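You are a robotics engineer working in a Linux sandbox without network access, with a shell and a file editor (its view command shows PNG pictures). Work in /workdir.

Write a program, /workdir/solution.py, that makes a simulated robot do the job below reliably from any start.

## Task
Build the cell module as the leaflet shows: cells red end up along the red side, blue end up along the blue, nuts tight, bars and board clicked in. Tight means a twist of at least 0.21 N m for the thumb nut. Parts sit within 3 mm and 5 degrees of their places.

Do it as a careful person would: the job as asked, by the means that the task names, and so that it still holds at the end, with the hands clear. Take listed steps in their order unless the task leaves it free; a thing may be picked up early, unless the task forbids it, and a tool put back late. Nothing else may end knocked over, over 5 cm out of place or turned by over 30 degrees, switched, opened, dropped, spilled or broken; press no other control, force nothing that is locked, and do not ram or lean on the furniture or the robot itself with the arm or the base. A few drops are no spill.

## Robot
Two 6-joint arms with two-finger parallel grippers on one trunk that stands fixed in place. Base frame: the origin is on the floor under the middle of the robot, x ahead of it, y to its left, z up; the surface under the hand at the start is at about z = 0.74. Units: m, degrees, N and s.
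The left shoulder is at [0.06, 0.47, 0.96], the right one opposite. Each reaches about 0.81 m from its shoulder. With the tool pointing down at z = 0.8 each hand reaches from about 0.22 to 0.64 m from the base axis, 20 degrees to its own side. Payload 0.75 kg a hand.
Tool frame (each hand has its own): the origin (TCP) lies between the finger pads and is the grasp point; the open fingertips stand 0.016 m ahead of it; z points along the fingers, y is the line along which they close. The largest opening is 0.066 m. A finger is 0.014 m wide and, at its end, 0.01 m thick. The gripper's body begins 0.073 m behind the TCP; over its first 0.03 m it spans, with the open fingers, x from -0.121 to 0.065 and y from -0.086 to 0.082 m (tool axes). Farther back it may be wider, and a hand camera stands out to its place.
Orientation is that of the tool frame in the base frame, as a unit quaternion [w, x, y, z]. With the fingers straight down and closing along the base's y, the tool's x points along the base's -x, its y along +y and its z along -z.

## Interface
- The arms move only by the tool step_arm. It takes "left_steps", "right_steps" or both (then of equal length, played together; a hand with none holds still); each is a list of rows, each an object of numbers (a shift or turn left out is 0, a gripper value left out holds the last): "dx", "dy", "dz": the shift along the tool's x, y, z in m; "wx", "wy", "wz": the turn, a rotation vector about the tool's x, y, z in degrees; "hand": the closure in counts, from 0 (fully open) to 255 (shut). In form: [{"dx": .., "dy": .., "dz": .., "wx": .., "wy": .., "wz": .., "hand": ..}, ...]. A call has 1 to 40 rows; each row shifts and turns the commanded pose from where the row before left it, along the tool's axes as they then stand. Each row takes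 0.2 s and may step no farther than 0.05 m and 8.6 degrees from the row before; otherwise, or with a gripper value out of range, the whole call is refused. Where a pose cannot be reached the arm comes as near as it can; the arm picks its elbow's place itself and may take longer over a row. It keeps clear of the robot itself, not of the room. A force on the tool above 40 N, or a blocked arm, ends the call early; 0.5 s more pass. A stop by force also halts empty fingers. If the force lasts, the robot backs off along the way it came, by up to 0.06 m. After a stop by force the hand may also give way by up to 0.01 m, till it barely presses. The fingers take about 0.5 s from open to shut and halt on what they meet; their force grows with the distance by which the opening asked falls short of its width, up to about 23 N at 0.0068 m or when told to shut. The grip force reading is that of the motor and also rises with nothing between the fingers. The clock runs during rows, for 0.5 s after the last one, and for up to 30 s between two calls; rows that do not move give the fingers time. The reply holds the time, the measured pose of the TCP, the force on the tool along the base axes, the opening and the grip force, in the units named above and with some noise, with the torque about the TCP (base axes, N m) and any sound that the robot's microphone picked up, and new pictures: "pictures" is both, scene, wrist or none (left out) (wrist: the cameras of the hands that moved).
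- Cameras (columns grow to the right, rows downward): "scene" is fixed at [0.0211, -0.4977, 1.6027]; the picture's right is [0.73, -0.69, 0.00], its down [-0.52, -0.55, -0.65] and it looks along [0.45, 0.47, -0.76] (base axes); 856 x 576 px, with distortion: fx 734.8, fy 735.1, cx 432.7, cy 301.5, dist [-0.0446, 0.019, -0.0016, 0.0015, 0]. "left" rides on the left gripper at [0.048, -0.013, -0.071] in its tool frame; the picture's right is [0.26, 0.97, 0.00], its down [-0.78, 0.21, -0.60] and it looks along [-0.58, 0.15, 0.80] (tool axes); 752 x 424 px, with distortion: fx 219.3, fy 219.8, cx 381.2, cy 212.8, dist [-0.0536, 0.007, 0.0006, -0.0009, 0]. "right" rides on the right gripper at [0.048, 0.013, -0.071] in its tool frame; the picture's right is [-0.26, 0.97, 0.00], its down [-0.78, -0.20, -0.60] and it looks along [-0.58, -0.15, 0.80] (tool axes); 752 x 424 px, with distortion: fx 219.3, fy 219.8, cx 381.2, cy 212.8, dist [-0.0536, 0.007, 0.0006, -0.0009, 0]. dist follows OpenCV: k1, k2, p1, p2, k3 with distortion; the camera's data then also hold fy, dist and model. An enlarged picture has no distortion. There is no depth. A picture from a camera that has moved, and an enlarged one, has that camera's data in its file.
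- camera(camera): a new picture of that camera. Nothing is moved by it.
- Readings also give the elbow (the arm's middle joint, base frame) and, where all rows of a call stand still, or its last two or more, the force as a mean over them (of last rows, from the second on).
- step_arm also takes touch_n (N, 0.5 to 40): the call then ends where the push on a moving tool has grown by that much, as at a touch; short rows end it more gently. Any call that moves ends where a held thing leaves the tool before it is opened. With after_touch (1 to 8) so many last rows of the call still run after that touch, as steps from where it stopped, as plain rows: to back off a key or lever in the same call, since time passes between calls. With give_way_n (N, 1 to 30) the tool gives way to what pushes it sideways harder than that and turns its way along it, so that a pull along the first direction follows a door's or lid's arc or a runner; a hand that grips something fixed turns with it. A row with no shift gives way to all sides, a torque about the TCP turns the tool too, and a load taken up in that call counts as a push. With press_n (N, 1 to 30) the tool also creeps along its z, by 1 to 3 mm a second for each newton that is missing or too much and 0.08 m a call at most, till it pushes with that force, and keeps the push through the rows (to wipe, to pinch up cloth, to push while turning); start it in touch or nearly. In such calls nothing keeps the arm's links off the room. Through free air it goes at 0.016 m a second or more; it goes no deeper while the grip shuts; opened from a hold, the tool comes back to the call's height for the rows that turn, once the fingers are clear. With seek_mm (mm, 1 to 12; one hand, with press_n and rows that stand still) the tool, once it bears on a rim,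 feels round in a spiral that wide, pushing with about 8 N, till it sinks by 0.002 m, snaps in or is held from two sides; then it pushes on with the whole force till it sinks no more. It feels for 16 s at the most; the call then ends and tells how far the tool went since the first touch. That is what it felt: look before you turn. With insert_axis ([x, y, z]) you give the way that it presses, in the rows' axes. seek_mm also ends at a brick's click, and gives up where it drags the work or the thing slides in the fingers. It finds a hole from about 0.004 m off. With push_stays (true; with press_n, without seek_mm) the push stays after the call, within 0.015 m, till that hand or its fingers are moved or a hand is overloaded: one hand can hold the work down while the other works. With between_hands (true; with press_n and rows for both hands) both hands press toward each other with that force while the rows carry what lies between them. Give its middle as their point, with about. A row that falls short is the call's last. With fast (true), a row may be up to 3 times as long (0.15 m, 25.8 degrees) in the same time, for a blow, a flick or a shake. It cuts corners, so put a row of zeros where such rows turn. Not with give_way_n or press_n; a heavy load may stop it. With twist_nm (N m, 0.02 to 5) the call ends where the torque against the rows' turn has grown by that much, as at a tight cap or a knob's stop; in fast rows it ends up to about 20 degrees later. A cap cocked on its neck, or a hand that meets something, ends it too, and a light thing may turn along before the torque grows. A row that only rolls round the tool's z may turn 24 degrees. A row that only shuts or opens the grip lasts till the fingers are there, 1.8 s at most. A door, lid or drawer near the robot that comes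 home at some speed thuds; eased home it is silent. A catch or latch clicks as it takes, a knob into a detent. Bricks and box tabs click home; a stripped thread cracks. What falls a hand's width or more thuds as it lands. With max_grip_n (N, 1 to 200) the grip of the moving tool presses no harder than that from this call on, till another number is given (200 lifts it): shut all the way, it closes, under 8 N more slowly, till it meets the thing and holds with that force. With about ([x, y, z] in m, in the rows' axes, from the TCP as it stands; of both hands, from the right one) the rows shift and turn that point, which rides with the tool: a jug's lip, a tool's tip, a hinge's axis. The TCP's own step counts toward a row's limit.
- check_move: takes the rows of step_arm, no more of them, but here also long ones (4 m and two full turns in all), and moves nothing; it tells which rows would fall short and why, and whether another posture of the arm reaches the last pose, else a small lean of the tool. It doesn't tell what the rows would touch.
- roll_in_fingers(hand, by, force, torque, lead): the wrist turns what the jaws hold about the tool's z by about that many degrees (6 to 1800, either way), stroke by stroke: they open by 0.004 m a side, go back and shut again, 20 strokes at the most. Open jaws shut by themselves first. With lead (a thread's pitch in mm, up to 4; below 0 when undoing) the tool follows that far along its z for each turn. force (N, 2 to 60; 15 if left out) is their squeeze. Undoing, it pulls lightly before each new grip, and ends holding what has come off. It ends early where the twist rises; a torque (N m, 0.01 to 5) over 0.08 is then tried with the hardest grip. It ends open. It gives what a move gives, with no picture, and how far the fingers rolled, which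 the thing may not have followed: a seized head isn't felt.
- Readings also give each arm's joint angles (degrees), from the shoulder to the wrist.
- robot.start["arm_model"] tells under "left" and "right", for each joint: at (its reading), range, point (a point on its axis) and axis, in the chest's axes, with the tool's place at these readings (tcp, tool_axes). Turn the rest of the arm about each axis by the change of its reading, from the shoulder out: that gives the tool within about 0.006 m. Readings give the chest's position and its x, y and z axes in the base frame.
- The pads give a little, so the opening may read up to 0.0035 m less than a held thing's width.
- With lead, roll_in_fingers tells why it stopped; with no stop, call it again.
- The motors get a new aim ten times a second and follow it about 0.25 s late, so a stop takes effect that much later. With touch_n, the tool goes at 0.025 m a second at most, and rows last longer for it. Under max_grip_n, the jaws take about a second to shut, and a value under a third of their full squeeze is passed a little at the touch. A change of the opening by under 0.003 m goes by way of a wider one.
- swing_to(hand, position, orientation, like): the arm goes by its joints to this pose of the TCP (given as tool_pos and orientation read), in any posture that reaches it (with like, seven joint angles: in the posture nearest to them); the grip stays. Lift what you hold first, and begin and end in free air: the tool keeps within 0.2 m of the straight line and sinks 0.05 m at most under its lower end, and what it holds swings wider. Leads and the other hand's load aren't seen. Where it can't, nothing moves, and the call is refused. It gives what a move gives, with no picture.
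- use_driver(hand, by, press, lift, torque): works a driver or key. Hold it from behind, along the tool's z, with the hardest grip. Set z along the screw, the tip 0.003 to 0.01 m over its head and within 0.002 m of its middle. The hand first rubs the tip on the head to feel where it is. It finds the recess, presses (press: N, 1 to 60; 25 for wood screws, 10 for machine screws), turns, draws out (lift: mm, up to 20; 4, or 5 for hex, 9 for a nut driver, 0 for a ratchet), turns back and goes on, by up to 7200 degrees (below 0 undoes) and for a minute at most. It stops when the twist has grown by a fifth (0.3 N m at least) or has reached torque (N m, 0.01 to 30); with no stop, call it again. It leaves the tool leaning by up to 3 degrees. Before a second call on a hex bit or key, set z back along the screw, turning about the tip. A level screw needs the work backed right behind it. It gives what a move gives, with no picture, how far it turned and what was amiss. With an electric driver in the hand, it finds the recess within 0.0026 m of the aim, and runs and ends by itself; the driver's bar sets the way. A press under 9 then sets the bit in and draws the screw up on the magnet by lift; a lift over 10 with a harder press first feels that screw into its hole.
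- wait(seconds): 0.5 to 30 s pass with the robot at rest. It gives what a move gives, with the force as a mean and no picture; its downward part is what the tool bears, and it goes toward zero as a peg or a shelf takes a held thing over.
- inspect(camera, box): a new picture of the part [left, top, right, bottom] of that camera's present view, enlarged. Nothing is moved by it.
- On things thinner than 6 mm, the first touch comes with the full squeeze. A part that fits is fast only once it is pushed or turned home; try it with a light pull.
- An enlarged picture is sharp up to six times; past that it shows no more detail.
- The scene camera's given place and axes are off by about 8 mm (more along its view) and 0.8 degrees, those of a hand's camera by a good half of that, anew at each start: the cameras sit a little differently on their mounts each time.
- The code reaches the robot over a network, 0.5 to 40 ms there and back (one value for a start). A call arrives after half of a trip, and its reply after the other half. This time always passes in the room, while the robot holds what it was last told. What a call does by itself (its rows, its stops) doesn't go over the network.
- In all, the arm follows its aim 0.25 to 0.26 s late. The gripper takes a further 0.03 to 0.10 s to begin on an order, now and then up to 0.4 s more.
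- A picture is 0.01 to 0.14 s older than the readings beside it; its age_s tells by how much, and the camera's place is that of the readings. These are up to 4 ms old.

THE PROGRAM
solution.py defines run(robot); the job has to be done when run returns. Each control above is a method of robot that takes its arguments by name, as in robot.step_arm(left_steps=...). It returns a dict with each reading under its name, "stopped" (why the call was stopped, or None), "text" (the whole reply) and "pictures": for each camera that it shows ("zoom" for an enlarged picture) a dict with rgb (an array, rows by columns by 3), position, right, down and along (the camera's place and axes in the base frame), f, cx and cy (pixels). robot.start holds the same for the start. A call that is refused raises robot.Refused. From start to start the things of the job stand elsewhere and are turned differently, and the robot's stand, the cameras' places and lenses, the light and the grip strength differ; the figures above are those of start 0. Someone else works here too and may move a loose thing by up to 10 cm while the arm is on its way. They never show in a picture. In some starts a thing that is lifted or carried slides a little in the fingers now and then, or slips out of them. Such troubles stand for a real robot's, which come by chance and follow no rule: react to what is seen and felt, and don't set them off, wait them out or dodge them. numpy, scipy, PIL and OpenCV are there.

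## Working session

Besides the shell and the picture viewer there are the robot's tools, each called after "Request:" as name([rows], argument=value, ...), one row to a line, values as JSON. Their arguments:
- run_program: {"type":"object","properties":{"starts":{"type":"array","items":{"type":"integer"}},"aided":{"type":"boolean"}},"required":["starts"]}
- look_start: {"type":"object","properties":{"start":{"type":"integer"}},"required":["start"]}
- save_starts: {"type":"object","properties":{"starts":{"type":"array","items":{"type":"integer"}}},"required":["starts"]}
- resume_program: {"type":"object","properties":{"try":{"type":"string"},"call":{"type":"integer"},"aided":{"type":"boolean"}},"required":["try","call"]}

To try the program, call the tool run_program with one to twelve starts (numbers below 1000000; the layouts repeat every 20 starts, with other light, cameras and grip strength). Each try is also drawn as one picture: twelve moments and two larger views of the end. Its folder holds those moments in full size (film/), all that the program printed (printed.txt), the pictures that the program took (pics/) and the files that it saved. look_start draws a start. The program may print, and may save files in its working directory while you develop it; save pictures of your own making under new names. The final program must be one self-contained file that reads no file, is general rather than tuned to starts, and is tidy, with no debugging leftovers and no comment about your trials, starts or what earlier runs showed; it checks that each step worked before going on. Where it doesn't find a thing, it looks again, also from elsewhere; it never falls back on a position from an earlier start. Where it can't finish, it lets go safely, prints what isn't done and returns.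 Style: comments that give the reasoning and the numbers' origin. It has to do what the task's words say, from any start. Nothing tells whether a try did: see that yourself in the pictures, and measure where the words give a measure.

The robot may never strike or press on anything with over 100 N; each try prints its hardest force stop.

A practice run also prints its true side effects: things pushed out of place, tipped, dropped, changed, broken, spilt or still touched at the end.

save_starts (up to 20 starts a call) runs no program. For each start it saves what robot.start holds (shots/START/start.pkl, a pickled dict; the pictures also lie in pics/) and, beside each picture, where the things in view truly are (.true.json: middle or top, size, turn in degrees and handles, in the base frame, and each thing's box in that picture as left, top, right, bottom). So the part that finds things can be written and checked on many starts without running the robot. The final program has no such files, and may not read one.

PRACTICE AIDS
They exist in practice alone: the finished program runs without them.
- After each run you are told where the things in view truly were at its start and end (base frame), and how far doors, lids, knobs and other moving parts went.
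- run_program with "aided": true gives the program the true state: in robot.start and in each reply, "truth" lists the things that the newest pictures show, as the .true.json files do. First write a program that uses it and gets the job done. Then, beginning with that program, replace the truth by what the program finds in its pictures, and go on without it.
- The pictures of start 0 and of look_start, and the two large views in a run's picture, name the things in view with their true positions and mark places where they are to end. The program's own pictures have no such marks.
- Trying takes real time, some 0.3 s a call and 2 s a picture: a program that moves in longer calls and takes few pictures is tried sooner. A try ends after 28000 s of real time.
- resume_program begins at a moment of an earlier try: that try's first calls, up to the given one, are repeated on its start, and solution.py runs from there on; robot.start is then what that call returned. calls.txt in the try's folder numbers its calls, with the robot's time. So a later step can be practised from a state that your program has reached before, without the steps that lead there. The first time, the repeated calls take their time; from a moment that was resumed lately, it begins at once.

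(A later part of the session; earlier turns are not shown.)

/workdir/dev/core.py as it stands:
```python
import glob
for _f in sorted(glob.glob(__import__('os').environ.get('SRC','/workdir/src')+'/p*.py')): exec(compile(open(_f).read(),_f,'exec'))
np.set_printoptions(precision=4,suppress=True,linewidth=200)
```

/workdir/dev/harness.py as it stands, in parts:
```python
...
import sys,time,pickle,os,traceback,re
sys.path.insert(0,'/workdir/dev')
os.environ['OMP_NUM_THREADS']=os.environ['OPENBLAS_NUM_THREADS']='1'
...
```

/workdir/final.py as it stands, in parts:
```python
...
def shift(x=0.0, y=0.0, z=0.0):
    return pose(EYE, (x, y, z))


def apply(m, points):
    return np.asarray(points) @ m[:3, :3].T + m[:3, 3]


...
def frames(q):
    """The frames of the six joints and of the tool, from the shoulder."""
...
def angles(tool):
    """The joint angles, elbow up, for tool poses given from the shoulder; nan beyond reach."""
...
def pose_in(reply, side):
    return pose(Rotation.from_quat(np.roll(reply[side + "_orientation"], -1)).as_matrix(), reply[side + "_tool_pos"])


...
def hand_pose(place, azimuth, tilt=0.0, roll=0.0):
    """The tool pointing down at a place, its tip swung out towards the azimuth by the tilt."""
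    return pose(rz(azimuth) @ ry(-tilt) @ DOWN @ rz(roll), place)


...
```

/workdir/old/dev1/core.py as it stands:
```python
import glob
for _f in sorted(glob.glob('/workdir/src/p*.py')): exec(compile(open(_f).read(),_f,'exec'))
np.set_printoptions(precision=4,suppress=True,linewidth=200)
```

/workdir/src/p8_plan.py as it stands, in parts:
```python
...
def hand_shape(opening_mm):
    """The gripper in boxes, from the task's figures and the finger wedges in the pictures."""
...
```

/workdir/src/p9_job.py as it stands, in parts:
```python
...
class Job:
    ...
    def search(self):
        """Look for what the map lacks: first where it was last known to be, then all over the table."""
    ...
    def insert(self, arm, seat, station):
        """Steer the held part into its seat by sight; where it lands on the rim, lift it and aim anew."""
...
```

```bash
cd /workdir; cat src/p7_arm.py
```

```text
# ---------------------------------------------------------------- moving an arm

# The TCP's height for long moves: a cell in the fingers then clears the finished module by 0.02 m.
TRAVEL = TABLE + 0.21
# The part of a hand camera's picture that looks between and past the fingers.
BOX = [150, 0, 610, 259]


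class Trouble(Exception):
    """A step didn't go as planned; the caller may try again."""


def blend(a, b, t):
    return nudged(a, t * gap(b, a))


def hand_pose(place, azimuth, tilt=0.0, roll=0.0):
    """The tool pointing down at a place, its tip swung out towards the azimuth by the tilt."""
    return pose(rz(azimuth) @ ry(-tilt) @ DOWN @ rz(roll), place)


def lowest(tools):
    """How far down the hand and a cell in its fingers reach, for each tool pose."""
    return (tools[..., 2, :3] @ np.array(HAND_BODY + [(0, 0, 0.065)]).T).min(-1) + tools[..., 2, 3]


def counts(width):
    return int(np.clip(round(255 * (1 - width / WIDEST)), 0, 255))


class Arm(Limb):
    """Moves the true tool, allowing for the arm's errors and for its joints' friction."""

    # A moving joint trails its command by a bias and a friction band. These first guesses come
    # from stepping each joint to and fro; every move then refines them.
    BIAS = np.array([0, -0.4, -0.1, 0, 0.15, -0.05]) * DEG
    BAND = np.array([0.15, 0.7, 0.55, 0.25, 0.3, 0.28]) * DEG
    # N m per radian, from the torque that the readings show for a joint's lag.
    STIFFNESS = np.array([43, 265, 227, 10, 37, 10.4])
    # Joint ranges from arm_model with a reserve; the elbow is kept off its stretch, where it is vague.
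    LOWEST = np.array([-165, -95, 26, -160, 12, -165]) * DEG
    HIGHEST = np.array([165, 68.5, 170, 160, 121, 165]) * DEG

    def __init__(self, robot, world, side):
        super().__init__(robot.start, world, side)
        self.robot, self.reply = robot, robot.start
        self.command, self.astray = pose_in(robot.start, side), True
        self.friction = np.c_[self.BIAS, self.BAND]
        self.friction_doubt = np.tile(spread(0.3 * DEG, 0.1 * DEG), (6, 1, 1))
        self.heading = np.zeros(6)
        self.held, self.grasp, self.parked, self.snaps = None, None, False, 0
        self.mishaps, self.fumbled = [], False

    def strain(self, tools):
        """For true tool poses, a cost that grows as the elbow nears its stretch and the other joints
        their limits; inf beyond them. Poses like one at which something went wrong cost more."""
        q = angles(inv(self.chain.foot()) @ tools) - self.chain.errors[:6]
        room = np.minimum(q - self.LOWEST, self.HIGHEST - q) / DEG
        cost = np.square(np.maximum(1 - room / [20, 12, 25, 40, 20, 20], 0)) @ [1, 1, 3, 2, 2, 1]
        for mishap in self.mishaps:
            parallel = (tools[..., :3, :3] * mishap[:3, :3]).sum((-1, -2)) > 1 + 2 * np.cos(25 * DEG)
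            cost += 4 * (parallel & (norm(tools[..., :2, 3] - mishap[:2, 3], axis=-1) < 0.02))
        return np.where((room > 0).all(-1), cost + 0.1 * q[..., 5] ** 2, np.inf)

    def solve(self, tool):
        q = self.chain.angles_for(tool @ inv(self.tool.local))
        if q is None:
            raise Trouble(f"the {self.side} arm can't reach a pose on its way")
        return q

    def commanded(self):
        q = angles(shift(*-self.shoulder) @ self.command)
        return self.chain.q if np.isnan(q).any() else q

    def listen(self, reply):
        """A catch snaps as it takes and pops as it comes undone; the count tells how many hold."""
        heard = " ".join(re.findall(r"heard:.*", reply["text"]))
        self.snaps += heard.count("snap") - heard.count("pop")
        return reply

    def hear(self, reply):
        self.reply = self.listen(reply)
        for arm in (self, self.other):
            arm.opening = reply[arm.side + "_grip_width"]
            arm.follow(pose_in(reply, arm.side))
        return reply

    def lose_command(self):
        """After a stop, or a call that steers itself, the command is only known to be near the tool."""
        self.command = pose_in(self.reply, self.side)
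        self.astray = "pose is now the measured one" not in self.reply["text"]
        self.heading[:] = 0

    def send(self, commands, hand=None):
        """Play a list of joint commands as rows."""
        rows = []
        for q in commands:
            target = shift(*self.shoulder) @ frames(q)[-1]
            step = gap(target, self.command)
            # A row may go 0.05 m and 8.6 degrees.
            for left in range(int(max(norm(step[:3]) / 0.048, norm(step[3:]) / (8.3 * DEG))) + 1, 0, -1):
                then = blend(self.command, target, 1 / left)
                row = gap(inv(self.command) @ then, np.eye(4)) / [1, 1, 1, DEG, DEG, DEG]
                rows.append(dict(zip(("dx", "dy", "dz", "wx", "wy", "wz"), row.tolist())))
                self.command = then
        if hand is not None:
            rows[0]["hand"] = counts(hand)
        for k in range(0, len(rows), 40):
            self.hear(self.robot.step_arm(**{self.side + "_steps": rows[k:k + 40]}))
            if self.reply["stopped"]:
                self.lose_command()
                raise Trouble(f"the {self.side} arm was stopped: {self.reply['stopped']}")
            if self.held and self.empty():
                raise Trouble(f"the {self.held.kind} slipped out of the {self.side} hand")

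    def trace(self, path, hand=None, free=True):
        """Go through joint readings, leading each joint by its friction in the way that it turns."""
        begin = before = self.chain.q
        lead, commands = self.commanded() - before, []
        for q in path:
            turning = np.abs(q - before) > 0.04 * DEG
            self.heading = np.where(turning, np.sign(q - before), self.heading)
            lead = np.where(turning, self.friction[:, 0] + self.friction[:, 1] * self.heading, lead)
            before = np.where(turning, q, before)
            commands.append(before + lead)
        self.send(commands, hand)
        if free:
            self.learn_friction(np.abs(before - begin) > 0, norm(before - begin))

    def learn_friction(self, turned, travel):
        trail = self.commanded() - self.chain.q
        self.friction_doubt[:, 0, 0] += (0.05 * DEG) ** 2 + (0.005 * travel) ** 2
        for j in np.flatnonzero(turned):
            row, doubt = np.array([1, self.heading[j]]), self.friction_doubt[j]
            gain = doubt @ row / (row @ doubt @ row + (0.15 * DEG) ** 2)
            self.friction[j] += gain * np.clip(trail[j] - row @ self.friction[j], -DEG, DEG)
            doubt -= np.outer(gain, row @ doubt)

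    @staticmethod
    def eased(step, pace):
        """Fractions of a way at pace metres (or 200 times as many degrees) a row, slow at both ends."""
        rows = int(1.25 * max(norm(step[:3]) / pace, norm(step[3:]) / (200 * pace * DEG))) + 1
        speed = np.minimum(np.minimum(np.arange(rows), np.arange(rows)[::-1]) + 1, 3)
        return np.cumsum(speed) / speed.sum()

    def glide(self, target, pace=0.015, hand=None, free=True):
        """A straight move of the true tool."""
        here = self.tool.pose
        self.trace([self.solve(blend(here, target, t)) for t in self.eased(gap(target, here), pace)], hand, free)

    def regain_command(self):
        """swing_to is the one call that sets the command outright; it needs free air."""
        if self.astray:
            here = self.reply
            self.command = pose_in(here, self.side)
            self.hear(self.robot.swing_to(hand=self.side, position=here[self.side + "_tool_pos"],
                                          orientation=here[self.side + "_orientation"],
                                          like=here[self.side + "_joint angles"]))
            self.astray = False

    def swing(self, target, hand=None):
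        """A long move by the joints, which neither dips below its ends nor bulges towards the leaflet."""
        self.regain_command()
        begin, end = self.chain.q, self.solve(target)
        swept = max(np.abs(end - begin).max(), norm(gap(target, self.tool.pose)[3:]))
        floor = min(lowest(self.tool.pose), lowest(target), TABLE + 0.16)
        front = max(self.tool.pose[0, 3], target[0, 3], 0.62)
        path = []
        for t in self.eased(np.r_[0.5 * norm((end - begin)[:3]), 0, 0, swept], 0.035):
            q = begin + t * (end - begin)
            tool = self.chain.tool_at(q)
            kept = self.chain.angles_for(shift(min(front - tool[0, 3], 0), 0, max(floor - lowest(tool), 0)) @ tool)
            path.append(q if kept is None or t > 0.999 else kept)
        self.trace(path, hand)

    def lifted(self, tool, rise):
        """The pose so much higher, its tip swung outwards as far as reaching it takes."""
        tool = shift(z=rise) @ tool
        sideways = unit(np.cross(tool[:3, 3] - self.shoulder, UP))
        for swung in np.arange(0, 40, 2) * DEG:
            for back in (0, 0.02, 0.04) if swung > 30 * DEG else (0,):
                there = nudged(tool, np.r_[back * np.cross(sideways, UP), swung * sideways])
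                if self.strain(there) < np.inf:
                    return there
        return tool

    def rise(self):
        if self.tool.pose[2, 3] < TRAVEL - 0.02:
            if self.astray:
                self.glide(self.lifted(self.tool.pose, 0.035), pace=0.008, free=False)
                self.regain_command()
            self.descend(self.tool.pose, TRAVEL - self.tool.pose[2, 3], 0, pace=0.02)

    def descend(self, base, to, start, pace=0.012, hand=None):
        """Go straight down or up over a pose, between two heights above it."""
        shares = self.eased(np.r_[to - start, np.zeros(5)], pace)
        offset = gap(self.tool.pose, self.lifted(base, start))
        self.trace([self.solve(nudged(self.lifted(base, start + t * (to - start)), offset * max(1 - 2 * t, 0)))
                    for t in shares], hand)

    def travel(self, base, to, hand=None):
        """Over everything on the table to a height above a pose."""
        self.other.park()
        self.rise()
        top = max(TRAVEL - base[2, 3], to)
        self.parked = False
        self.swing(self.lifted(base, top), hand)
        if top > to:
            self.descend(base, to, top, pace=0.02)

    def park(self):
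        if not self.parked:
            self.rise()
            self.swing(hand_pose((0.27, 0.42 * self.outward, TABLE + 0.28), -0.2 * self.outward))
            self.parked = True

    def grip(self, width):
        self.hear(self.robot.step_arm(**{self.side + "_steps": [{"hand": counts(width)}]}))
        if self.reply["stopped"]:
            self.lose_command()

    def grips(self, width):
        """The pads give, so the opening reads about 1 mm less than what lies between them."""
        return abs(self.opening - width + MM) < 3 * MM

    def empty(self):
        return self.opening < 2 * MM

    def slid(self, since=None):
        """Whether the held part has slid by a third of the pads' length, or swung, from its grasp or a later pose."""
        moved = self.held.local @ (self.grasp.local if since is None else inv(since))
        return norm(apply(moved, PINCH) - PINCH) > 7 * MM or norm(turn_of(moved[:3, :3])) > 12 * DEG

    def step_note(self, goal):
        pass

    def height_over(self, base):
        return self.tool.pose[2, 3] - base[2, 3]

    def push(self, base, force):
        """Press the fingertips straight down, over a pose. The joints are springs, so each is
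        commanded on by its share of the torque; a lower pose alone would also shove sideways."""
        links = [self.chain.foot() @ m for m in frames(self.chain.q + self.chain.offsets(self.chain.q))]
        give = -force * jacobian(links, apply(self.tool.pose, PINCH))[2] / self.STIFFNESS
        self.heading = np.where(np.abs(give) > 0.1 * DEG, np.sign(give), self.heading)
        lead = self.friction[:, 0] + self.friction[:, 1] * self.heading
        end = self.solve(shift(z=self.height_over(base)) @ base) + lead + give
        self.send(np.linspace(self.commanded(), end, 2 + int(force / 2.5))[1:])

    def relax(self):
        """Take the tension out of the joints, so that the hand stays put when the fingers open."""
        self.heading[:] = 0
        self.send([self.chain.q + self.friction[:, 0]])

    def sink(self, base, force, rim=0.0):
        """Lower the tool towards a pose in short steps, till something snaps in, or it bears on something
        and a push takes it no farther; nothing is expected above the rim. The force reading is mostly
        friction, so the touch is told by the tool's falling behind. Returns its height over the pose."""
        goal, snaps = self.height_over(base), self.snaps
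        for _ in range(30):
            goal -= 3 * MM
            self.trace([self.solve(shift(z=goal) @ base)], free=goal > rim + 3 * MM)
            height = self.height_over(base)
            self.step_note(goal)
            if height - goal > 3 * MM:
                for share in np.linspace(0, force, 2 + force // 7)[1:]:
                    if self.snaps <= snaps and self.height_over(base) > height - 2.5 * MM:
                        self.push(base, share)
                goal = self.height_over(base)
                if goal > height - 2.5 * MM:
                    break
            if self.snaps > snaps or height < -8 * MM:
                break
        return self.height_over(base)

    def roll(self, angle, pace, twist=None):
        """Turn the wrist alone, at pace a row, till the torque against it has grown by twist.
        Returns whether it was stopped."""
        count = int(abs(angle) / pace) + 1
        rows = [{"wz": angle / count / DEG}] * count
        for k in range(0, count, 40):
            self.hear(self.robot.step_arm(**{self.side + "_steps": rows[k:k + 40]}, **{"twist_nm": twist} if twist else {}))
            if self.reply["stopped"]:
                self.lose_command()
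                return True
            self.command = self.command @ pose(rz(angle / count * len(rows[k:k + 40])))
        return False

    def twist(self):
        """The torque that the wrist's motor puts out, clockwise as the tool looks."""
        return -np.dot(self.reply[self.side + "_ft_torque"], pose_in(self.reply, self.side)[:3, 2])

    def view(self):
        return self.view_of(self.listen(self.robot.inspect(camera=self.side, box=BOX))["pictures"]["zoom"])

    def viewpoint(self, spot, distance, roll):
        """The least tilted tool pose from which the camera has the spot in the middle of what it sees
        past the fingers, or None."""
        back = shift(*-apply(self.mount, distance * unit(np.array([0, -0.42, 1]))))
        for tilt in np.arange(-10, 50, 5) * DEG:
            tool = hand_pose(spot, np.arctan2(*(spot - self.shoulder)[1::-1]), tilt, roll) @ back
            if self.strain(tool) < 1.2:
                return tool
```

```bash
cd /workdir; awk '{n=substr($1,2)+0; if (n>=484 && n<=492 || n>=508 && n<=514 || n>=529 && n<=536 || n>=552 && n<=567) print}' runs/026_start107/spy.txt | cut -c1-330; cat src/p4_kin.py; cat src/p6_eye.py
```

```text
  #484 t=897 step_arm l 6  [0.2326, 0.1393, 0.868] F [0.4, -2.2, 3.8] w 0.066 
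  #486 t=899 step_arm l 8  [0.233, 0.1397, 0.8163] F [1.3, -1.4, 4.7] w 0.0338 left hand out of reach, approached as far as the arm can: row 6 (row 6: the arm would meet the robot's body; short by 0.01 m and 0.0 degrees)
  #488 t=901 step_arm l 5  [0.2322, 0.1411, 0.7844] F [0.0, 0.7, 4.4] w 0.0338 
  #489 t=902 step_arm l 3  [0.2324, 0.1409, 0.7735] F [-0.1, -1.0, 3.9] w 0.0338 
  #490 t=904 step_arm l 5  [0.2337, 0.1391, 0.7723] F [-2.5, 5.0, 4.4] w 0.0338 
  #491 t=905 step_arm l 1  [0.238, 0.1369, 0.777] F [-1.6, 4.9, 13.6] w 0.0 
  #492 t=906 step_arm l 1  [0.2386, 0.1365, 0.7776] F [0.5, -1.8, 0.1] w 0.034 
  #508 t=948 step_arm l 8  [0.2301, 0.1486, 0.8173] F [1.5, -0.3, 4.7] w 0.0341 left hand out of reach, approached as far as the arm can: row 6 (row 6: the arm would meet the robot's body; short by 0.008 m and 0.0 degrees)
  #510 t=950 step_arm l 5  [0.2314, 0.1471, 0.7875] F [1.0, -1.3, 4.6] w 0.0341 
  #511 t=952 step_arm l 3  [0.2333, 0.1442, 0.778] F [-3.4, 7.0, 3.8] w 0.0341 
  #512 t=953 step_arm l 6  [0.2351, 0.1408, 0.7772] F [-1.9, 4.8, 4.4] w 0.0341 
  #513 t=954 step_arm l 1  [0.2359, 0.1405, 0.7774] F [-3.3, 7.5, 4.5] w 0.0003 
  #514 t=955 step_arm l 1  [0.2355, 0.1397, 0.7774] F [-1.1, 2.9, 5.1] w 0.0339 
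  #530 t=995 step_arm l 8  [0.2434, 0.1915, 0.7847] F [-5.2, 4.5, 4.0] w 0.0341 
  #532 t=997 step_arm l 5  [0.2411, 0.1933, 0.7684] F [-4.6, 4.8, 4.7] w 0.0341 left hand out of reach, approached as far as the arm can: row 3 (row 3: the arm would meet the robot's body; short by 0.005 m and 1.0 degrees)
  #533 t=998 step_arm l 3  [0.2399, 0.195, 0.7674] F [-3.0, 2.4, 0.6] w 0.0341 left hand out of reach, approached as far as the arm can: row 1 (row 1: the arm would meet the robot's body; short by 0.013 m and 3.0 degrees)
  #534 t=998 step_arm l 19  [0.2399, 0.195, 0.7674] F [-3.4, 1.3, 0.3] w 0.0341 left hand out of reach, approached as far as the arm can: row 1 (row 1: the arm would meet the robot's body; short by 0.019 m and 4.0 degrees)
  #535 t=999 step_arm l 1  [0.2405, 0.1937, 0.768] F [0.5, 0.0, 0.4] w 0.0 
  #536 t=1000 step_arm l 1  [0.2404, 0.194, 0.7679] F [0.6, 0.5, -1.9] w 0.034 
  #552 t=1044 step_arm l 8  [0.2347, 0.2231, 0.7924] F [2.0, -1.1, 4.0] w 0.0342 
  #554 t=1045 step_arm l 5  [0.2311, 0.2229, 0.7734] F [-3.8, 3.8, 4.5] w 0.0342 left hand out of reach, approached as far as the arm can: row 4 (row 4: the arm would meet the robot's body; short by 0.006 m and 0.0 degrees)
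  #555 t=1046 step_arm l 3  [0.2272, 0.2297, 0.7724] F [-3.4, 5.1, 4.9] w 0.0342 left hand out of reach, approached as far as the arm can: row 2 (row 2: the arm would meet the robot's body; short by 0.012 m and 2.0 degrees)
  #556 t=1047 step_arm l 29  [0.2163, 0.2423, 0.7819] F [4.9, -4.9, -9.3] w 0.0342 left hand out of reach, approached as far as the arm can: row 1 (row 1: the arm would meet the robot's body; short by 0.013 m and 2.0 degrees)
  #557 t=1048 step_arm l 1  [0.2158, 0.2436, 0.7817] F [4.3, -4.0, -7.2] w 0.0 
  #558 t=1049 step_arm l 1  [0.2163, 0.2434, 0.7824] F [6.5, -4.9, -6.9] w 0.0343 
  #559 t=1050 step_arm l 12  [0.2162, 0.2435, 0.7824] F [5.6, -5.0, -6.3] w 0.0343 left hand out of reach, approached as far as the arm can: row 1 (row 1: the arm would meet the robot's body; short by 0.044 m and 6.0 degrees)
  #560 t=1050 step_arm l 14  [0.217, 0.245, 0.7708] F [1.9, -0.8, 4.5] w 0.0343 left hand out of reach, approached as far as the arm can: row 1 (row 1: the arm would meet the robot's body; short by 0.024 m and 1.0 degrees)
  #561 t=1051 step_arm l 29  [0.228, 0.2476, 0.7706] F [9.7, -1.7, 1.5] w 0.0645 left hand out of reach, approached as far as the arm can: row 1 (row 1: the arm would meet the robot's body; short by 0.047 m and 2.0 degrees)
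  #563 t=1054 step_arm l 39  [0.2392, 0.301, 0.8028] F [6.0, -5.7, -5.7] w 0.0658 left hand out of reach, approached as far as the arm can: row 5 (row 5: joint 6 at its end (1 is at the shoulder); short by 0.011 m and 6.0 degrees)
  #564 t=1054 step_arm l 40  [0.2397, 0.303, 0.8019] F [1.9, -5.8, 2.4] w 0.0658 left hand out of reach, approached as far as the arm can: row 1 (row 1: joint 6 at its end (1 is at the shoulder); short by 0.038 m and 8.0 degrees)
  #565 t=1055 step_arm l 9  [0.2393, 0.3049, 0.8031] F [5.1, -6.1, -3.4] w 0.0658 left hand out of reach, approached as far as the arm can: row 1 (row 1: the arm would meet the robot's body; short by 0.004 m and 3.0 degrees)
  #567 t=1057 step_arm l 24  [0.2429, 0.2989, 0.7999] F [7.1, -4.0, -6.5] w 0.0658 stops so far: 1, the hardest at 48 N / stopped in row 3 (left hand): the force on the tool passed its limit at 48 N (the readings are from after the stop) (hand on the robot's body); the commanded pose is now the measured one


# ---------------------------------------------------------------- the arms' geometry

# Read off robot.start["arm_model"]: each joint's axis, and its place in the frame of the one before.
AXES = (2, 1, 1, 2, 1, 2)
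LINKS = ((0, 0, 0), (0, 0, 0), (0.05955, 0, 0.3), (0, 0, 0.2), (0, 0, 0.1), (0, 0, 0.1047))
HAND = 0.095
UPPER_ARM, FOREARM, WRIST_TO_TCP = np.hypot(0.05955, 0.3), 0.3, 0.1047 + HAND
ELBOW_CRANK = np.arctan2(0.05955, 0.3)
DOWN = np.diag([-1.0, 1.0, -1.0])
WIDEST = 0.066
# The fingertips' middle lies this far towards the camera from the tool's axis, as the pictures show.
FINGER_X = 3.4 * MM
HAND_BODY = list(itertools.product((-0.121, 0.065), (-0.086, 0.082), (-0.073, -0.2)))


def frames(q):
    """The frames of the six joints and of the tool, from the shoulder."""
    m, out = np.eye(4), []
    for angle, axis, link in zip(q, AXES, LINKS):
        m = m @ pose(turn(angle * EYE[axis]), link)
        out.append(m)
    return out + [m @ shift(z=HAND)]


def angles(tool):
    """The joint angles, elbow up, for tool poses given from the shoulder; nan beyond reach."""
    x, y, z = np.moveaxis(tool[..., :3, 3] - WRIST_TO_TCP * tool[..., :3, 2], -1, 0)
    cosine = (x * x + y * y + z * z - UPPER_ARM ** 2 - FOREARM ** 2) / (2 * UPPER_ARM * FOREARM)
    bend, swing = np.arccos(np.where(np.abs(cosine) <= 1, cosine, np.nan)), np.arctan2(y, x)
    lift = np.arctan2(np.hypot(x, y), z) - np.arctan2(FOREARM * np.sin(bend), UPPER_ARM + FOREARM * cosine)
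    sin, cos = np.sin(lift + bend), np.cos(lift + bend)
    forearm = np.stack([cos * np.cos(swing), cos * np.sin(swing), -sin, -np.sin(swing), np.cos(swing), 0 * sin,
                        sin * np.cos(swing), sin * np.sin(swing), cos], -1)
    w = forearm.reshape(forearm.shape[:-1] + (3, 3)) @ tool[..., :3, :3]
    return np.stack([swing, lift - ELBOW_CRANK, bend + ELBOW_CRANK, np.arctan2(w[..., 1, 2], w[..., 0, 2]),
                     np.arccos(np.clip(w[..., 2, 2], -1, 1)), np.arctan2(w[..., 2, 1], -w[..., 2, 0])], -1)


def jacobian(links, point):
    """The nudge at a point of the hand for a turn of each joint."""
    axes = np.array([m[:3, axis] for m, axis in zip(links, AXES)])
    return np.c_[np.cross(axes, point - np.array([m[:3, 3] for m in links[:6]])), axes].T


def finger_hulls(opening, margin):
    """Corners of convex pieces that cover the fingers: each a wedge with a knuckle on the camera's side."""
    hulls = []
    for side in SIDES:
        hulls.append([(FINGER_X + s * (5 * MM + margin + 0.23 * back), side * (opening / 2 + y), 0.016 - back)
                      for back in (-1.5 * margin, 0.075) for s in SIDES
                      for y in (-0.75 * margin, MM + margin + 0.45 * max(back, 0))])
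        hulls.append([(FINGER_X + x + margin, side * (opening / 2 + y), z) for y in (-0.5 * margin, 0.036)
                      for x, z in ((0.019, -0.028), (0.027, -0.04), (0.028, -0.06), (0, -0.07), (-0.03, -0.06))])
    return hulls


class FingerOutline(Outline):
    """The edges near the open fingertips that the hand's own camera sees against the table."""

    def __init__(self, view, solid, others):
        self.view, self.solid = view, solid
        back, across = np.linspace(2, 24, 12), np.linspace(-3.5, 3.5, 8)
        half = WIDEST / 2 / MM
        lines = []
        for side in SIDES:
            lines += [(np.c_[-5 - 0.21 * back, side * half + 0 * back, 15 - back], (-1, -side, 0)),
                      (np.c_[5 + 0.21 * back, side * (half + 1 + 0.39 * back), 15 - back], (1, side, 0.5)),
                      (np.c_[across, side * half + 0 * across, 15 + 0 * across], (0, -side, 0.3))]
        lines = [(line * MM + (FINGER_X, 0, 0), np.array(outward) * MM) for line, outward in lines]
        normals = []
        for line, outward in lines:
            begin, end, out = view.project(apply(solid.pose, [line[0], line[-1], line[0] + outward]))
            normal = unit(end - begin)[::-1] * [1, -1]
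            normals += [normal * np.sign(normal @ (out - begin))] * len(line)
        self.points, self.normals = np.concatenate([line for line, _ in lines]), np.array(normals)
        self.colours = np.tile([BLACK, WOOD], (len(normals), 1))


# ---------------------------------------------------------------- an arm as the map knows it

def pose_in(reply, side):
    return pose(Rotation.from_quat(np.roll(reply[side + "_orientation"], -1)).as_matrix(), reply[side + "_tool_pos"])


def camera_in(picture):
    axes = np.array([picture[k] for k in ("right", "down", "along")]).T
    return pose(Rotation.from_matrix(axes).as_matrix(), picture["position"])


class Limb:
    """Where an arm's tool and camera truly are, and what its camera shows."""

    # What the arm's model leaves unexplained; it changes as the posture does.
    SLACK = spread(*[0.6 * MM] * 3, *[0.15 * DEG] * 3)

    def __init__(self, start, world, side):
        self.world, self.side, self.other, self.offering = world, side, None, False
        self.shoulder = np.add(start["chest position"], start["arm_model"][side]["point"][1])
        self.outward = np.sign(self.shoulder[1])
        self.chain = world.add(Chain(self.shoulder), Chain.DOUBT)
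        self.tool = world.add(Body(self.chain, np.eye(4)), self.SLACK)
        self.mount = inv(pose_in(start, side)) @ camera_in(start["pictures"][side])
        self.camera = world.add(Body(self.tool, self.mount), spread(*[4 * MM] * 3, *[0.4 * DEG] * 3))
        self.opening, self.wood = start[side + "_grip_width"], np.array([190, 172, 145], np.float32)
        self.follow(pose_in(start, side))

    def follow(self, reading):
        """Take over a tool pose as the motors read it."""
        q = angles(shift(*-self.shoulder) @ reading)
        keep = 0.95 * np.exp(-norm(q - self.chain.q) / 0.8)
        self.chain.place(q)
        self.tool.local = nudged(np.eye(4), keep * gap(self.tool.local, np.eye(4)))
        self.world.loosen(self.tool, (1 - keep ** 2) * self.SLACK, keep)

    def view_of(self, picture):
        """A picture of this hand's camera, placed by the readings that came with it."""
        self.follow(camera_in(picture) @ inv(self.mount))
        view = View(picture, self.camera)
        self.hide_hands(view)
        self.wood = view.balance(self.wood)
        return view

    def hide_hands(self, view):
        view.free[:] = 1
        # The fingers are black, and lie so near the lens that their hulls cover much more than they do.
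        dark = cv2.morphologyEx(np.uint8((view.rgb < 0.42 * self.wood).all(2)), cv2.MORPH_OPEN, np.ones((5, 5)))
        for hull in finger_hulls(self.opening, 2 * MM):
            view.mask(apply(self.tool.pose, hull), cv2.dilate(dark, np.ones((9, 9))) > 0)
        # A hand that offers a cell lies behind it, and is as dull in colour as the room.
        if self.other.offering:
            view.backdrop = [Solid(BACKDROP, view.pose @ shift(z=view.depth(self.other.tool.pose[:3, 3]) + 0.05))]
        for hull in finger_hulls(self.other.opening, 2 * MM) + [HAND_BODY] * (not self.other.offering):
            corners = apply(self.other.tool.pose, hull)
            if view.depth(corners).min() > 0.01:
                view.mask(corners)

    def find_mount(self, view):
        """Learn how the camera sits on the hand from where it sees the open fingertips."""
        view.free[:] = 1
        rows = self.world.between(self.tool, self.camera)
        doubt = rows @ self.world.doubt @ rows.T
        solid = Solid(None, self.tool.pose)
        outline, information, evidence = fit(view, solid, doubt, [], FingerOutline)
        self.world.report(view, None, outline, outline.agreement(), 1, 1)
        if outline.agreement() > 0.6:
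            softer = inv(np.eye(6) + information @ spread(*[0.4 * MM] * 3, *[2 * DEG] * 3))
            self.world.absorb(rows, softer @ information, softer @ evidence)
            view.pose = self.camera.pose
        self.hide_hands(view)
```

```bash
cd /workdir; cat > solution.py <<'E'
import sys
sys.path.insert(0,'/workdir/dev')
from core import *
def run(robot):
    here=pose_in(robot.start,'left');S=np.array([0.06,0.47,0.96])
    def row(a,b):
        r=gap(inv(a)@b,np.eye(4))/[1,1,1,DEG,DEG,DEG];return dict(zip(("dx","dy","dz","wx","wy","wz"),r.tolist()))
    for z in (0.76,0.9,1.05):
      for az in (-10,10,30,50):
        for tilt in (0,30):
          for roll in range(-150,150,45):
            d=np.array([np.cos(az*DEG),np.sin(az*DEG),0])
            P=[hand_pose(d*r+z*UP,np.arctan2(*(d*.25-S)[1::-1]),tilt*DEG,roll*DEG) for r in (0.38,0.1)]
            q=[angles(shift(*-S)@p) for p in (here,P[0])]
            if np.isnan(q[1]).any(): continue
            W=[shift(*S)@frames(q[0]+t*(q[1]-q[0]))[-1] for t in (.25,.5,.75)]
            seq=[here]+W+P
            try: r=robot.check_move(left_steps=[row(a,b) for a,b in zip(seq,seq[1:])])
            except robot.Refused as e: print('ref',e);continue
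            print(z,az,tilt,roll,'|',r['text'].replace('\n',' / ')[:400])
E
```

```text
(no output)
```

Request:
run_program(starts=[0])

```text
start 0: the program ran to its end; ended at 5 s after 147 calls; force stops 0; side effects: none; picture: runs/027_start0/film.png
truly, at the start (base frame, m): black cell holder middle [0.356, -0.038, 0.788], turned 84.0 degrees; round cell middle [0.339, 0.288, 0.775], turned 59.0 degrees; round cell middle [0.457, 0.302, 0.78], turned -76.0 degrees; round cell middle [0.469, 0.253, 0.78], turned -76.0 degrees; round cell middle [0.324, 0.088, 0.775], turned -92.0 degrees; round cell middle [0.498, 0.364, 0.78], turned -76.0 degrees; round cell middle [0.51, 0.315, 0.78], turned -76.0 degrees; round cell middle [0.522, 0.267, 0.78], turned -76.0 degrees; round cell middle [0.513, -0.029, 0.775], turned 141.0 degrees; cooling strip middle [0.527, 0.107, 0.762], turned 43.0 degrees; white top holder middle [0.372, -0.243, 0.756], turned -62.0 degrees; thumb nut middle [0.463, -0.114, 0.749], turned 174.0 degrees; red collector bar middle [0.49, -0.405, 0.755], turned 101.0 degrees; thumb nut middle [0.536, -0.279, 0.749], turned -122.0 degrees; blue collector bar middle [0.593, -0.28, 0.755], turned -79.0 degrees; green monitor board middle [0.502, -0.183, 0.764], turned -88.0 degrees
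truly, at the end (base frame, m): black cell holder middle [0.356, -0.038, 0.788], turned 84.0 degrees; round cell middle [0.339, 0.288, 0.775], turned 59.0 degrees; round cell middle [0.457, 0.302, 0.78], turned -76.0 degrees; round cell middle [0.469, 0.253, 0.78], turned -76.0 degrees; round cell middle [0.324, 0.088, 0.775], turned -92.0 degrees; round cell middle [0.498, 0.364, 0.78], turned -76.0 degrees; round cell middle [0.51, 0.315, 0.78], turned -76.0 degrees; round cell middle [0.522, 0.267, 0.78], turned -76.0 degrees; round cell middle [0.513, -0.029, 0.775], turned 141.0 degrees; cooling strip middle [0.527, 0.107, 0.762], turned 43.0 degrees; white top holder middle [0.372, -0.243, 0.756], turned -62.0 degrees; thumb nut middle [0.463, -0.114, 0.749], turned 174.0 degrees; red collector bar middle [0.49, -0.405, 0.755], turned 101.0 degrees; thumb nut middle [0.536, -0.279, 0.749], turned -122.0 degrees; blue collector bar middle [0.593, -0.28, 0.755], turned -79.0 degrees; green monitor board middle [0.502, -0.183, 0.764], turned -88.0 degrees
nd would fall short: row 5 (row 5: joint 6 at its end (1 is at the shoulder); short by 0.268 m and 0.0 degrees; another posture of the arm reaches the last pose)
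1.05 -10 30 -150 | every row is in reach
1.05 -10 30 -105 | every row is in reach
1.05 -10 30 -60 | every row is in reach
1.05 -10 30 -15 | every row is in reach
1.05 -10 30 30 | every row is in reach
1.05 -10 30 75 | every row is in reach
1.05 -10 30 120 | every row is in reach
1.05 10 0 -150 | every row is in reach
1.05 10 0 -105 | every row is in reach
1.05 10 0 -60 | every row is in reach
1.05 10 0 -15 | every row is in reach
1.05 10 0 30 | every row is in reach
1.05 10 0 75 | every row is in reach
1.05 10 0 120 | every row is in reach
1.05 10 30 -150 | left hand would fall short: row 5 (row 5: joint 6 at its end (1 is at the shoulder); short by 0.019 m and 0.0 degrees; another posture of the arm reaches the last pose)
1.05 10 30 -105 | every row is in reach
1.05 10 30 -60 | every row is in reach
1.05 10 30 -15 | every row is in reach
1.05 10 30 30 | every row is in reach
1.05 10 30 75 | every row is in reach
1.05 10 30 120 | every row is in reach
1.05 30 0 -150 | every row is in reach
1.05 30 0 -105 | every row is in reach
1.05 30 0 -60 | every row is in reach
1.05 30 0 -15 | every row is in reach
1.05 30 0 30 | every row is in reach
1.05 30 0 75 | every row is in reach
1.05 30 0 120 | every row is in reach
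1.05 30 30 -150 | left hand would fall short: row 5 (row 5: joint 6 at its end (1 is at the shoulder); short by 0.042 m and 0.0 degrees; another posture of the arm reaches the last pose)
1.05 30 30 -105 | every row is in reach
1.05 30 30 -60 | every row is in reach
1.05 30 30 -15 | every row is in reach
1.05 30 30 30 | every row is in reach
1.05 30 30 75 | every row is in reach
1.05 30 30 120 | every row is in reach
1.05 50 0 -150 | every row is in reach
1.05 50 0 -105 | every row is in reach
1.05 50 0 -60 | every row is in reach
1.05 50 0 -15 | every row is in reach
1.05 50 0 30 | every row is in reach
1.05 50 0 75 | every row is in reach
1.05 50 0 120 | every row is in reach
1.05 50 30 -150 | left hand would fall short: row 5 (row 5: joint 6 at its end (1 is at the shoulder); short by 0.044 m and 0.0 degrees; another posture of the arm reaches the last pose)
1.05 50 30 -105 | every row is in reach
1.05 50 30 -60 | every row is in reach
1.05 50 30 -15 | every row is in reach
1.05 50 30 30 | every row is in reach
1.05 50 30 75 | every row is in reach
1.05 50 30 120 | every row is in reach
```

View /workdir/start0/pics/000_scene.png

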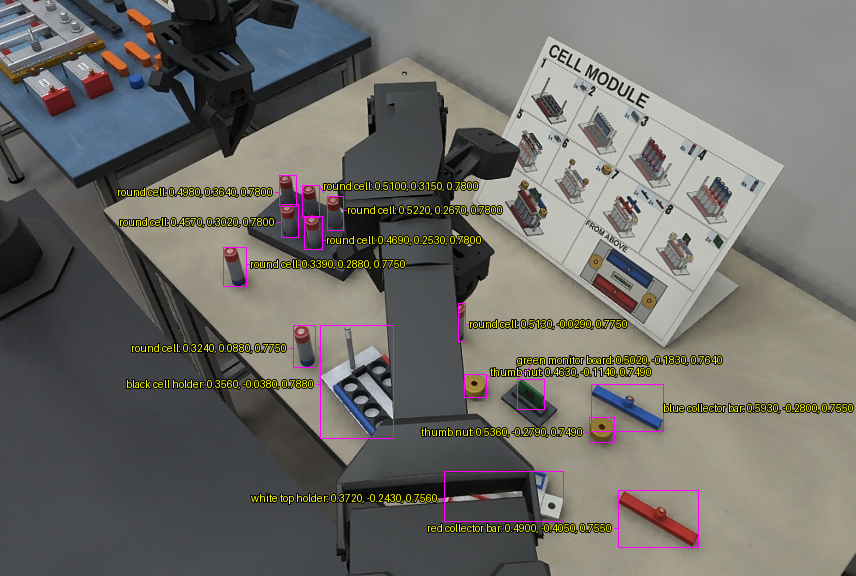

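```bash
cd /workdir; grep body runs/027_start0/printed.txt | sed -E 's/left hand would fall short: //; s/the arm would meet the robot.s body; //' | cut -c1-110 | head -90; grep -c . runs/027_start0/printed.txt
```

```text
0.76 -10 30 -150 | row 5 (row 5: short by 0.182 m and 0.0 degrees; no clear posture reaches the last pose from
0.76 -10 30 -105 | row 5 (row 5: short by 0.159 m and 0.0 degrees; no clear posture reaches the last pose from
0.76 -10 30 -60 | row 5 (row 5: short by 0.157 m and 0.0 degrees; no clear posture reaches the last pose from 
0.76 -10 30 -15 | row 5 (row 5: short by 0.167 m and 0.0 degrees; no clear posture reaches the last pose from 
0.76 -10 30 30 | row 5 (row 5: short by 0.181 m and 0.0 degrees; no clear posture reaches the last pose from h
0.76 -10 30 75 | row 5 (row 5: short by 0.161 m and 0.0 degrees; no clear posture reaches the last pose from h
0.76 -10 30 120 | row 5 (row 5: short by 0.217 m and 0.0 degrees; no clear posture reaches the last pose from 
0.76 10 0 -150 | row 5 (row 5: short by 0.151 m and 0.0 degrees; no clear posture reaches the last pose from h
0.76 10 0 -105 | row 5 (row 5: short by 0.137 m and 0.0 degrees; no clear posture reaches the last pose from h
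0.76 10 0 -60 | row 5 (row 5: short by 0.133 m and 0.0 degrees; no clear posture reaches the last pose from he
0.76 10 0 -15 | row 5 (row 5: short by 0.142 m and 0.0 degrees; no clear posture reaches the last pose from he
0.76 10 0 30 | row 5 (row 5: short by 0.145 m and 0.0 degrees; no clear posture reaches the last pose from her
0.76 10 0 75 | row 5 (row 5: short by 0.139 m and 0.0 degrees; no clear posture reaches the last pose from her
0.76 10 0 120 | row 5 (row 5: short by 0.112 m and 0.0 degrees; no clear posture reaches the last pose from he
0.76 10 30 -150 | row 5 (row 5: short by 0.187 m and 0.0 degrees; no clear posture reaches the last pose from 
0.76 10 30 -105 | row 5 (row 5: short by 0.166 m and 0.0 degrees; no clear posture reaches the last pose from 
0.76 10 30 -60 | row 5 (row 5: short by 0.161 m and 0.0 degrees; no clear posture reaches the last pose from h
0.76 10 30 -15 | row 5 (row 5: short by 0.169 m and 0.0 degrees; no clear posture reaches the last pose from h
0.76 10 30 30 | row 5 (row 5: short by 0.183 m and 0.0 degrees; no clear posture reaches the last pose from he
0.76 10 30 75 | row 5 (row 5: short by 0.165 m and 0.0 degrees; no clear posture reaches the last pose from he
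0.76 10 30 120 | row 5 (row 5: short by 0.224 m and 0.0 degrees; no clear posture reaches the last pose from h
0.76 30 0 -150 | row 5 (row 5: short by 0.186 m and 0.0 degrees; no clear posture reaches the last pose from h
0.76 30 0 -105 | row 5 (row 5: short by 0.172 m and 0.0 degrees; no clear posture reaches the last pose from h
0.76 30 0 -60 | row 5 (row 5: short by 0.167 m and 0.0 degrees; no clear posture reaches the last pose from he
0.76 30 0 -15 | row 5 (row 5: short by 0.175 m and 0.0 degrees; no clear posture reaches the last pose from he
0.76 30 0 30 | row 5 (row 5: short by 0.179 m and 0.0 degrees; no clear posture reaches the last pose from her
0.76 30 0 75 | row 5 (row 5: short by 0.171 m and 0.0 degrees; no clear posture reaches the last pose from her
0.76 30 0 120 | row 5 (row 5: short by 0.141 m and 0.0 degrees; no clear posture reaches the last pose from he
0.76 30 30 -150 | row 5 (row 5: short by 0.228 m and 0.0 degrees; no clear posture reaches the last pose from 
0.76 30 30 -105 | row 5 (row 5: short by 0.207 m and 0.0 degrees; no clear posture reaches the last pose from 
0.76 30 30 -60 | row 5 (row 5: short by 0.2 m and 0.0 degrees; no clear posture reaches the last pose from her
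0.76 30 30 -15 | row 5 (row 5: short by 0.209 m and 0.0 degrees; no clear posture reaches the last pose from h
0.76 30 30 30 | row 5 (row 5: short by 0.218 m and 0.0 degrees; no clear posture reaches the last pose from he
0.76 30 30 75 | row 5 (row 5: short by 0.203 m and 0.0 degrees; no clear posture reaches the last pose from he
0.76 30 30 120 | row 5 (row 5: short by 0.27 m and 0.0 degrees; no clear posture reaches the last pose from he
0.76 50 0 -150 | row 4, 5 (row 4: short by 0.008 m and 2.0 degrees; no clear posture reaches the last pose fro
0.76 50 0 -105 | row 5 (row 5: short by 0.269 m and 0.0 degrees; no clear posture reaches the last pose from h
0.76 50 0 -60 | row 5 (row 5: short by 0.261 m and 0.0 degrees; no clear posture reaches the last pose from he
0.76 50 0 -15 | row 5 (row 5: short by 0.271 m and 0.0 degrees; no clear posture reaches the last pose from he
0.76 50 0 30 | row 4, 5 (row 4: short by 0.004 m and 1.0 degrees; no clear posture reaches the last pose from 
0.76 50 0 75 | row 5 (row 5: short by 0.258 m and 0.0 degrees; no clear posture reaches the last pose from her
0.76 50 0 120 | row 5 (row 5: short by 0.23 m and 0.0 degrees; no clear posture reaches the last pose from her
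0.76 50 30 -150 | row 4, 5 (row 4: short by 0.068 m and 15.0 degrees; no clear posture reaches the last pose f
0.76 50 30 -105 | row 4, 5 (row 4: short by 0.039 m and 7.0 degrees; no clear posture reaches the last pose fr
0.76 50 30 -60 | row 4, 5 (row 4: short by 0.026 m and 4.0 degrees; no clear posture reaches the last pose fro
0.76 50 30 -15 | row 4, 5 (row 4: short by 0.026 m and 5.0 degrees; no clear posture reaches the last pose fro
0.76 50 30 30 | row 4, 5 (row 4: short by 0.074 m and 31.0 degrees; no clear posture reaches the last pose fro
0.76 50 30 75 | row 4, 5 (row 4: short by 0.026 m and 9.0 degrees; no clear posture reaches the last pose from
0.76 50 30 120 | row 4, 5 (row 4: short by 0.12 m and 37.0 degrees; no clear posture reaches the last pose fro
147
```

```bash
cd /workdir/dev; cat > /tmp/f.py <<'E'
from core import *
import re
S=np.array([0.06,0.47,0.96]);D=[]
for l in open('/workdir/runs/027_start0/printed.txt'):
    if 'body' in l and 'row 4' not in l:
        z,az,tilt,roll=map(float,l.split('|')[0].split());s=float(re.search(r'short by ([\d.]+)',l).group(1))
        d=np.array([np.cos(az*DEG),np.sin(az*DEG),0])
        P=hand_pose(d*(.1+s)+z*UP,np.arctan2(*(d*.25-S)[1::-1]),tilt*DEG,roll*DEG);D.append((z,az,tilt,roll,P))
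for z,az,t,r,P in D:
    pts=apply(P,hand_shape(66).points);B=apply(P,np.array(HAND_BODY))
    k=pts[:,0].argmin()
    print(z,az,t,r,'tcp x %.3f y %.3f'%(P[0,3],P[1,3]),'min x %.3f z %.3f'%(pts[k,0],pts[k,2]),'wrist',apply(P,(0,0,-.2)).round(3),'xaxis',P[:3,0].round(2))
E
PYTHONPATH=$PYTHONPATH:/workdir/dev python /tmp/f.py; grep "^0.9 " ../runs/027_start0/printed.txt | cut -c1-130 | head -8
```

```text
0.76 -10.0 30.0 -150.0 tcp x 0.278 y -0.049 min x 0.161 z 0.890 wrist [0.244 0.045 0.933] xaxis [-0.21 -0.88  0.43]
0.76 -10.0 30.0 -105.0 tcp x 0.255 y -0.045 min x 0.154 z 0.860 wrist [0.221 0.049 0.933] xaxis [-0.83 -0.54  0.13]
0.76 -10.0 30.0 -60.0 tcp x 0.253 y -0.045 min x 0.166 z 0.836 wrist [0.219 0.049 0.933] xaxis [-0.96  0.11 -0.25]
0.76 -10.0 30.0 -15.0 tcp x 0.263 y -0.046 min x 0.146 z 0.892 wrist [0.229 0.048 0.933] xaxis [-0.53  0.7  -0.48]
0.76 -10.0 30.0 30.0 tcp x 0.277 y -0.049 min x 0.161 z 0.888 wrist [0.243 0.045 0.933] xaxis [ 0.21  0.88 -0.43]
0.76 -10.0 30.0 75.0 tcp x 0.257 y -0.045 min x 0.107 z 0.896 wrist [0.223 0.049 0.933] xaxis [ 0.83  0.54 -0.13]
0.76 -10.0 30.0 120.0 tcp x 0.312 y -0.055 min x 0.157 z 0.882 wrist [0.278 0.039 0.933] xaxis [ 0.96 -0.11  0.25]
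0.76 10.0 0.0 -150.0 tcp x 0.247 y 0.044 min x 0.158 z 0.918 wrist [0.247 0.044 0.96 ] xaxis [-0.11 -0.99  0.  ]
0.76 10.0 0.0 -105.0 tcp x 0.233 y 0.041 min x 0.153 z 0.918 wrist [0.233 0.041 0.96 ] xaxis [-0.78 -0.62  0.  ]
0.76 10.0 0.0 -60.0 tcp x 0.229 y 0.040 min x 0.159 z 0.854 wrist [0.229 0.04  0.96 ] xaxis [-0.99  0.11  0.  ]
0.76 10.0 0.0 -15.0 tcp x 0.238 y 0.042 min x 0.150 z 0.918 wrist [0.238 0.042 0.96 ] xaxis [-0.62  0.78  0.  ]
0.76 10.0 0.0 30.0 tcp x 0.241 y 0.043 min x 0.152 z 0.918 wrist [0.241 0.043 0.96 ] xaxis [0.11 0.99 0.  ]
0.76 10.0 0.0 75.0 tcp x 0.235 y 0.042 min x 0.115 z 0.918 wrist [0.235 0.042 0.96 ] xaxis [0.78 0.62 0.  ]
0.76 10.0 0.0 120.0 tcp x 0.209 y 0.037 min x 0.081 z 0.918 wrist [0.209 0.037 0.96 ] xaxis [ 0.99 -0.11  0.  ]
0.76 10.0 30.0 -150.0 tcp x 0.283 y 0.050 min x 0.162 z 0.891 wrist [0.243 0.141 0.933] xaxis [-0.16 -0.89  0.43]
0.76 10.0 30.0 -105.0 tcp x 0.262 y 0.046 min x 0.154 z 0.860 wrist [0.222 0.138 0.933] xaxis [-0.8  -0.59  0.13]
0.76 10.0 30.0 -60.0 tcp x 0.257 y 0.045 min x 0.168 z 0.837 wrist [0.217 0.137 0.933] xaxis [-0.97  0.05 -0.25]
0.76 10.0 30.0 -15.0 tcp x 0.265 y 0.047 min x 0.145 z 0.892 wrist [0.225 0.138 0.933] xaxis [-0.57  0.66 -0.48]
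0.76 10.0 30.0 30.0 tcp x 0.279 y 0.049 min x 0.159 z 0.889 wrist [0.239 0.141 0.933] xaxis [ 0.16  0.89 -0.43]
0.76 10.0 30.0 75.0 tcp x 0.261 y 0.046 min x 0.109 z 0.896 wrist [0.221 0.138 0.933] xaxis [ 0.8   0.59 -0.13]
0.76 10.0 30.0 120.0 tcp x 0.319 y 0.056 min x 0.161 z 0.882 wrist [0.279 0.148 0.933] xaxis [ 0.97 -0.05  0.25]
0.76 30.0 0.0 -150.0 tcp x 0.248 y 0.143 min x 0.159 z 0.918 wrist [0.248 0.143 0.96 ] xaxis [-0.1 -1.   0. ]
0.76 30.0 0.0 -105.0 tcp x 0.236 y 0.136 min x 0.155 z 0.918 wrist [0.236 0.136 0.96 ] xaxis [-0.77 -0.63  0.  ]
0.76 30.0 0.0 -60.0 tcp x 0.231 y 0.133 min x 0.161 z 0.854 wrist [0.231 0.133 0.96 ] xaxis [-1.   0.1  0. ]
0.76 30.0 0.0 -15.0 tcp x 0.238 y 0.137 min x 0.150 z 0.918 wrist [0.238 0.137 0.96 ] xaxis [-0.63  0.77  0.  ]
0.76 30.0 0.0 30.0 tcp x 0.242 y 0.139 min x 0.153 z 0.918 wrist [0.242 0.139 0.96 ] xaxis [0.1 1.  0. ]
0.76 30.0 0.0 75.0 tcp x 0.235 y 0.135 min x 0.115 z 0.918 wrist [0.235 0.135 0.96 ] xaxis [0.77 0.63 0.  ]
0.76 30.0 0.0 120.0 tcp x 0.209 y 0.120 min x 0.081 z 0.918 wrist [0.209 0.12  0.96 ] xaxis [ 1.  -0.1  0. ]
0.76 30.0 30.0 -150.0 tcp x 0.284 y 0.164 min x 0.163 z 0.891 wrist [0.243 0.255 0.933] xaxis [-0.15 -0.89  0.43]
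0.76 30.0 30.0 -105.0 tcp x 0.266 y 0.153 min x 0.156 z 0.860 wrist [0.225 0.245 0.933] xaxis [-0.79 -0.6   0.13]
0.76 30.0 30.0 -60.0 tcp x 0.260 y 0.150 min x 0.171 z 0.837 wrist [0.218 0.241 0.933] xaxis [-0.97  0.04 -0.25]
0.76 30.0 30.0 -15.0 tcp x 0.268 y 0.154 min x 0.147 z 0.892 wrist [0.226 0.246 0.933] xaxis [-0.58  0.65 -0.48]
0.76 30.0 30.0 30.0 tcp x 0.275 y 0.159 min x 0.155 z 0.889 wrist [0.234 0.25  0.933] xaxis [ 0.15  0.89 -0.43]
0.76 30.0 30.0 75.0 tcp x 0.262 y 0.151 min x 0.110 z 0.896 wrist [0.221 0.243 0.933] xaxis [ 0.79  0.6  -0.13]
0.76 30.0 30.0 120.0 tcp x 0.320 y 0.185 min x 0.161 z 0.882 wrist [0.279 0.276 0.933] xaxis [ 0.97 -0.04  0.25]
0.76 50.0 0.0 -105.0 tcp x 0.237 y 0.283 min x 0.160 z 0.918 wrist [0.237 0.283 0.96 ] xaxis [-0.82 -0.57  0.  ]
0.76 50.0 0.0 -60.0 tcp x 0.232 y 0.277 min x 0.160 z 0.854 wrist [0.232 0.277 0.96 ] xaxis [-0.98  0.18  0.  ]
0.76 50.0 0.0 -15.0 tcp x 0.238 y 0.284 min x 0.148 z 0.918 wrist [0.238 0.284 0.96 ] xaxis [-0.57  0.82  0.  ]
0.76 50.0 0.0 75.0 tcp x 0.230 y 0.274 min x 0.107 z 0.918 wrist [0.23  0.274 0.96 ] xaxis [0.82 0.57 0.  ]
0.76 50.0 0.0 120.0 tcp x 0.212 y 0.253 min x 0.083 z 0.918 wrist [0.212 0.253 0.96 ] xaxis [ 0.98 -0.18  0.  ]
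0.9 -10 30 -150 | left hand would fall short: row 5 (row 5: joint 6 at its end (1 is at the shoulder); short by 0.025 m and 1.0 de
0.9 -10 30 -105 | every row is in reach
0.9 -10 30 -60 | every row is in reach
0.9 -10 30 -15 | every row is in reach
0.9 -10 30 30 | every row is in reach
0.9 -10 30 75 | every row is in reach
0.9 -10 30 120 | every row is in reach
0.9 10 0 -150 | every row is in reach
```

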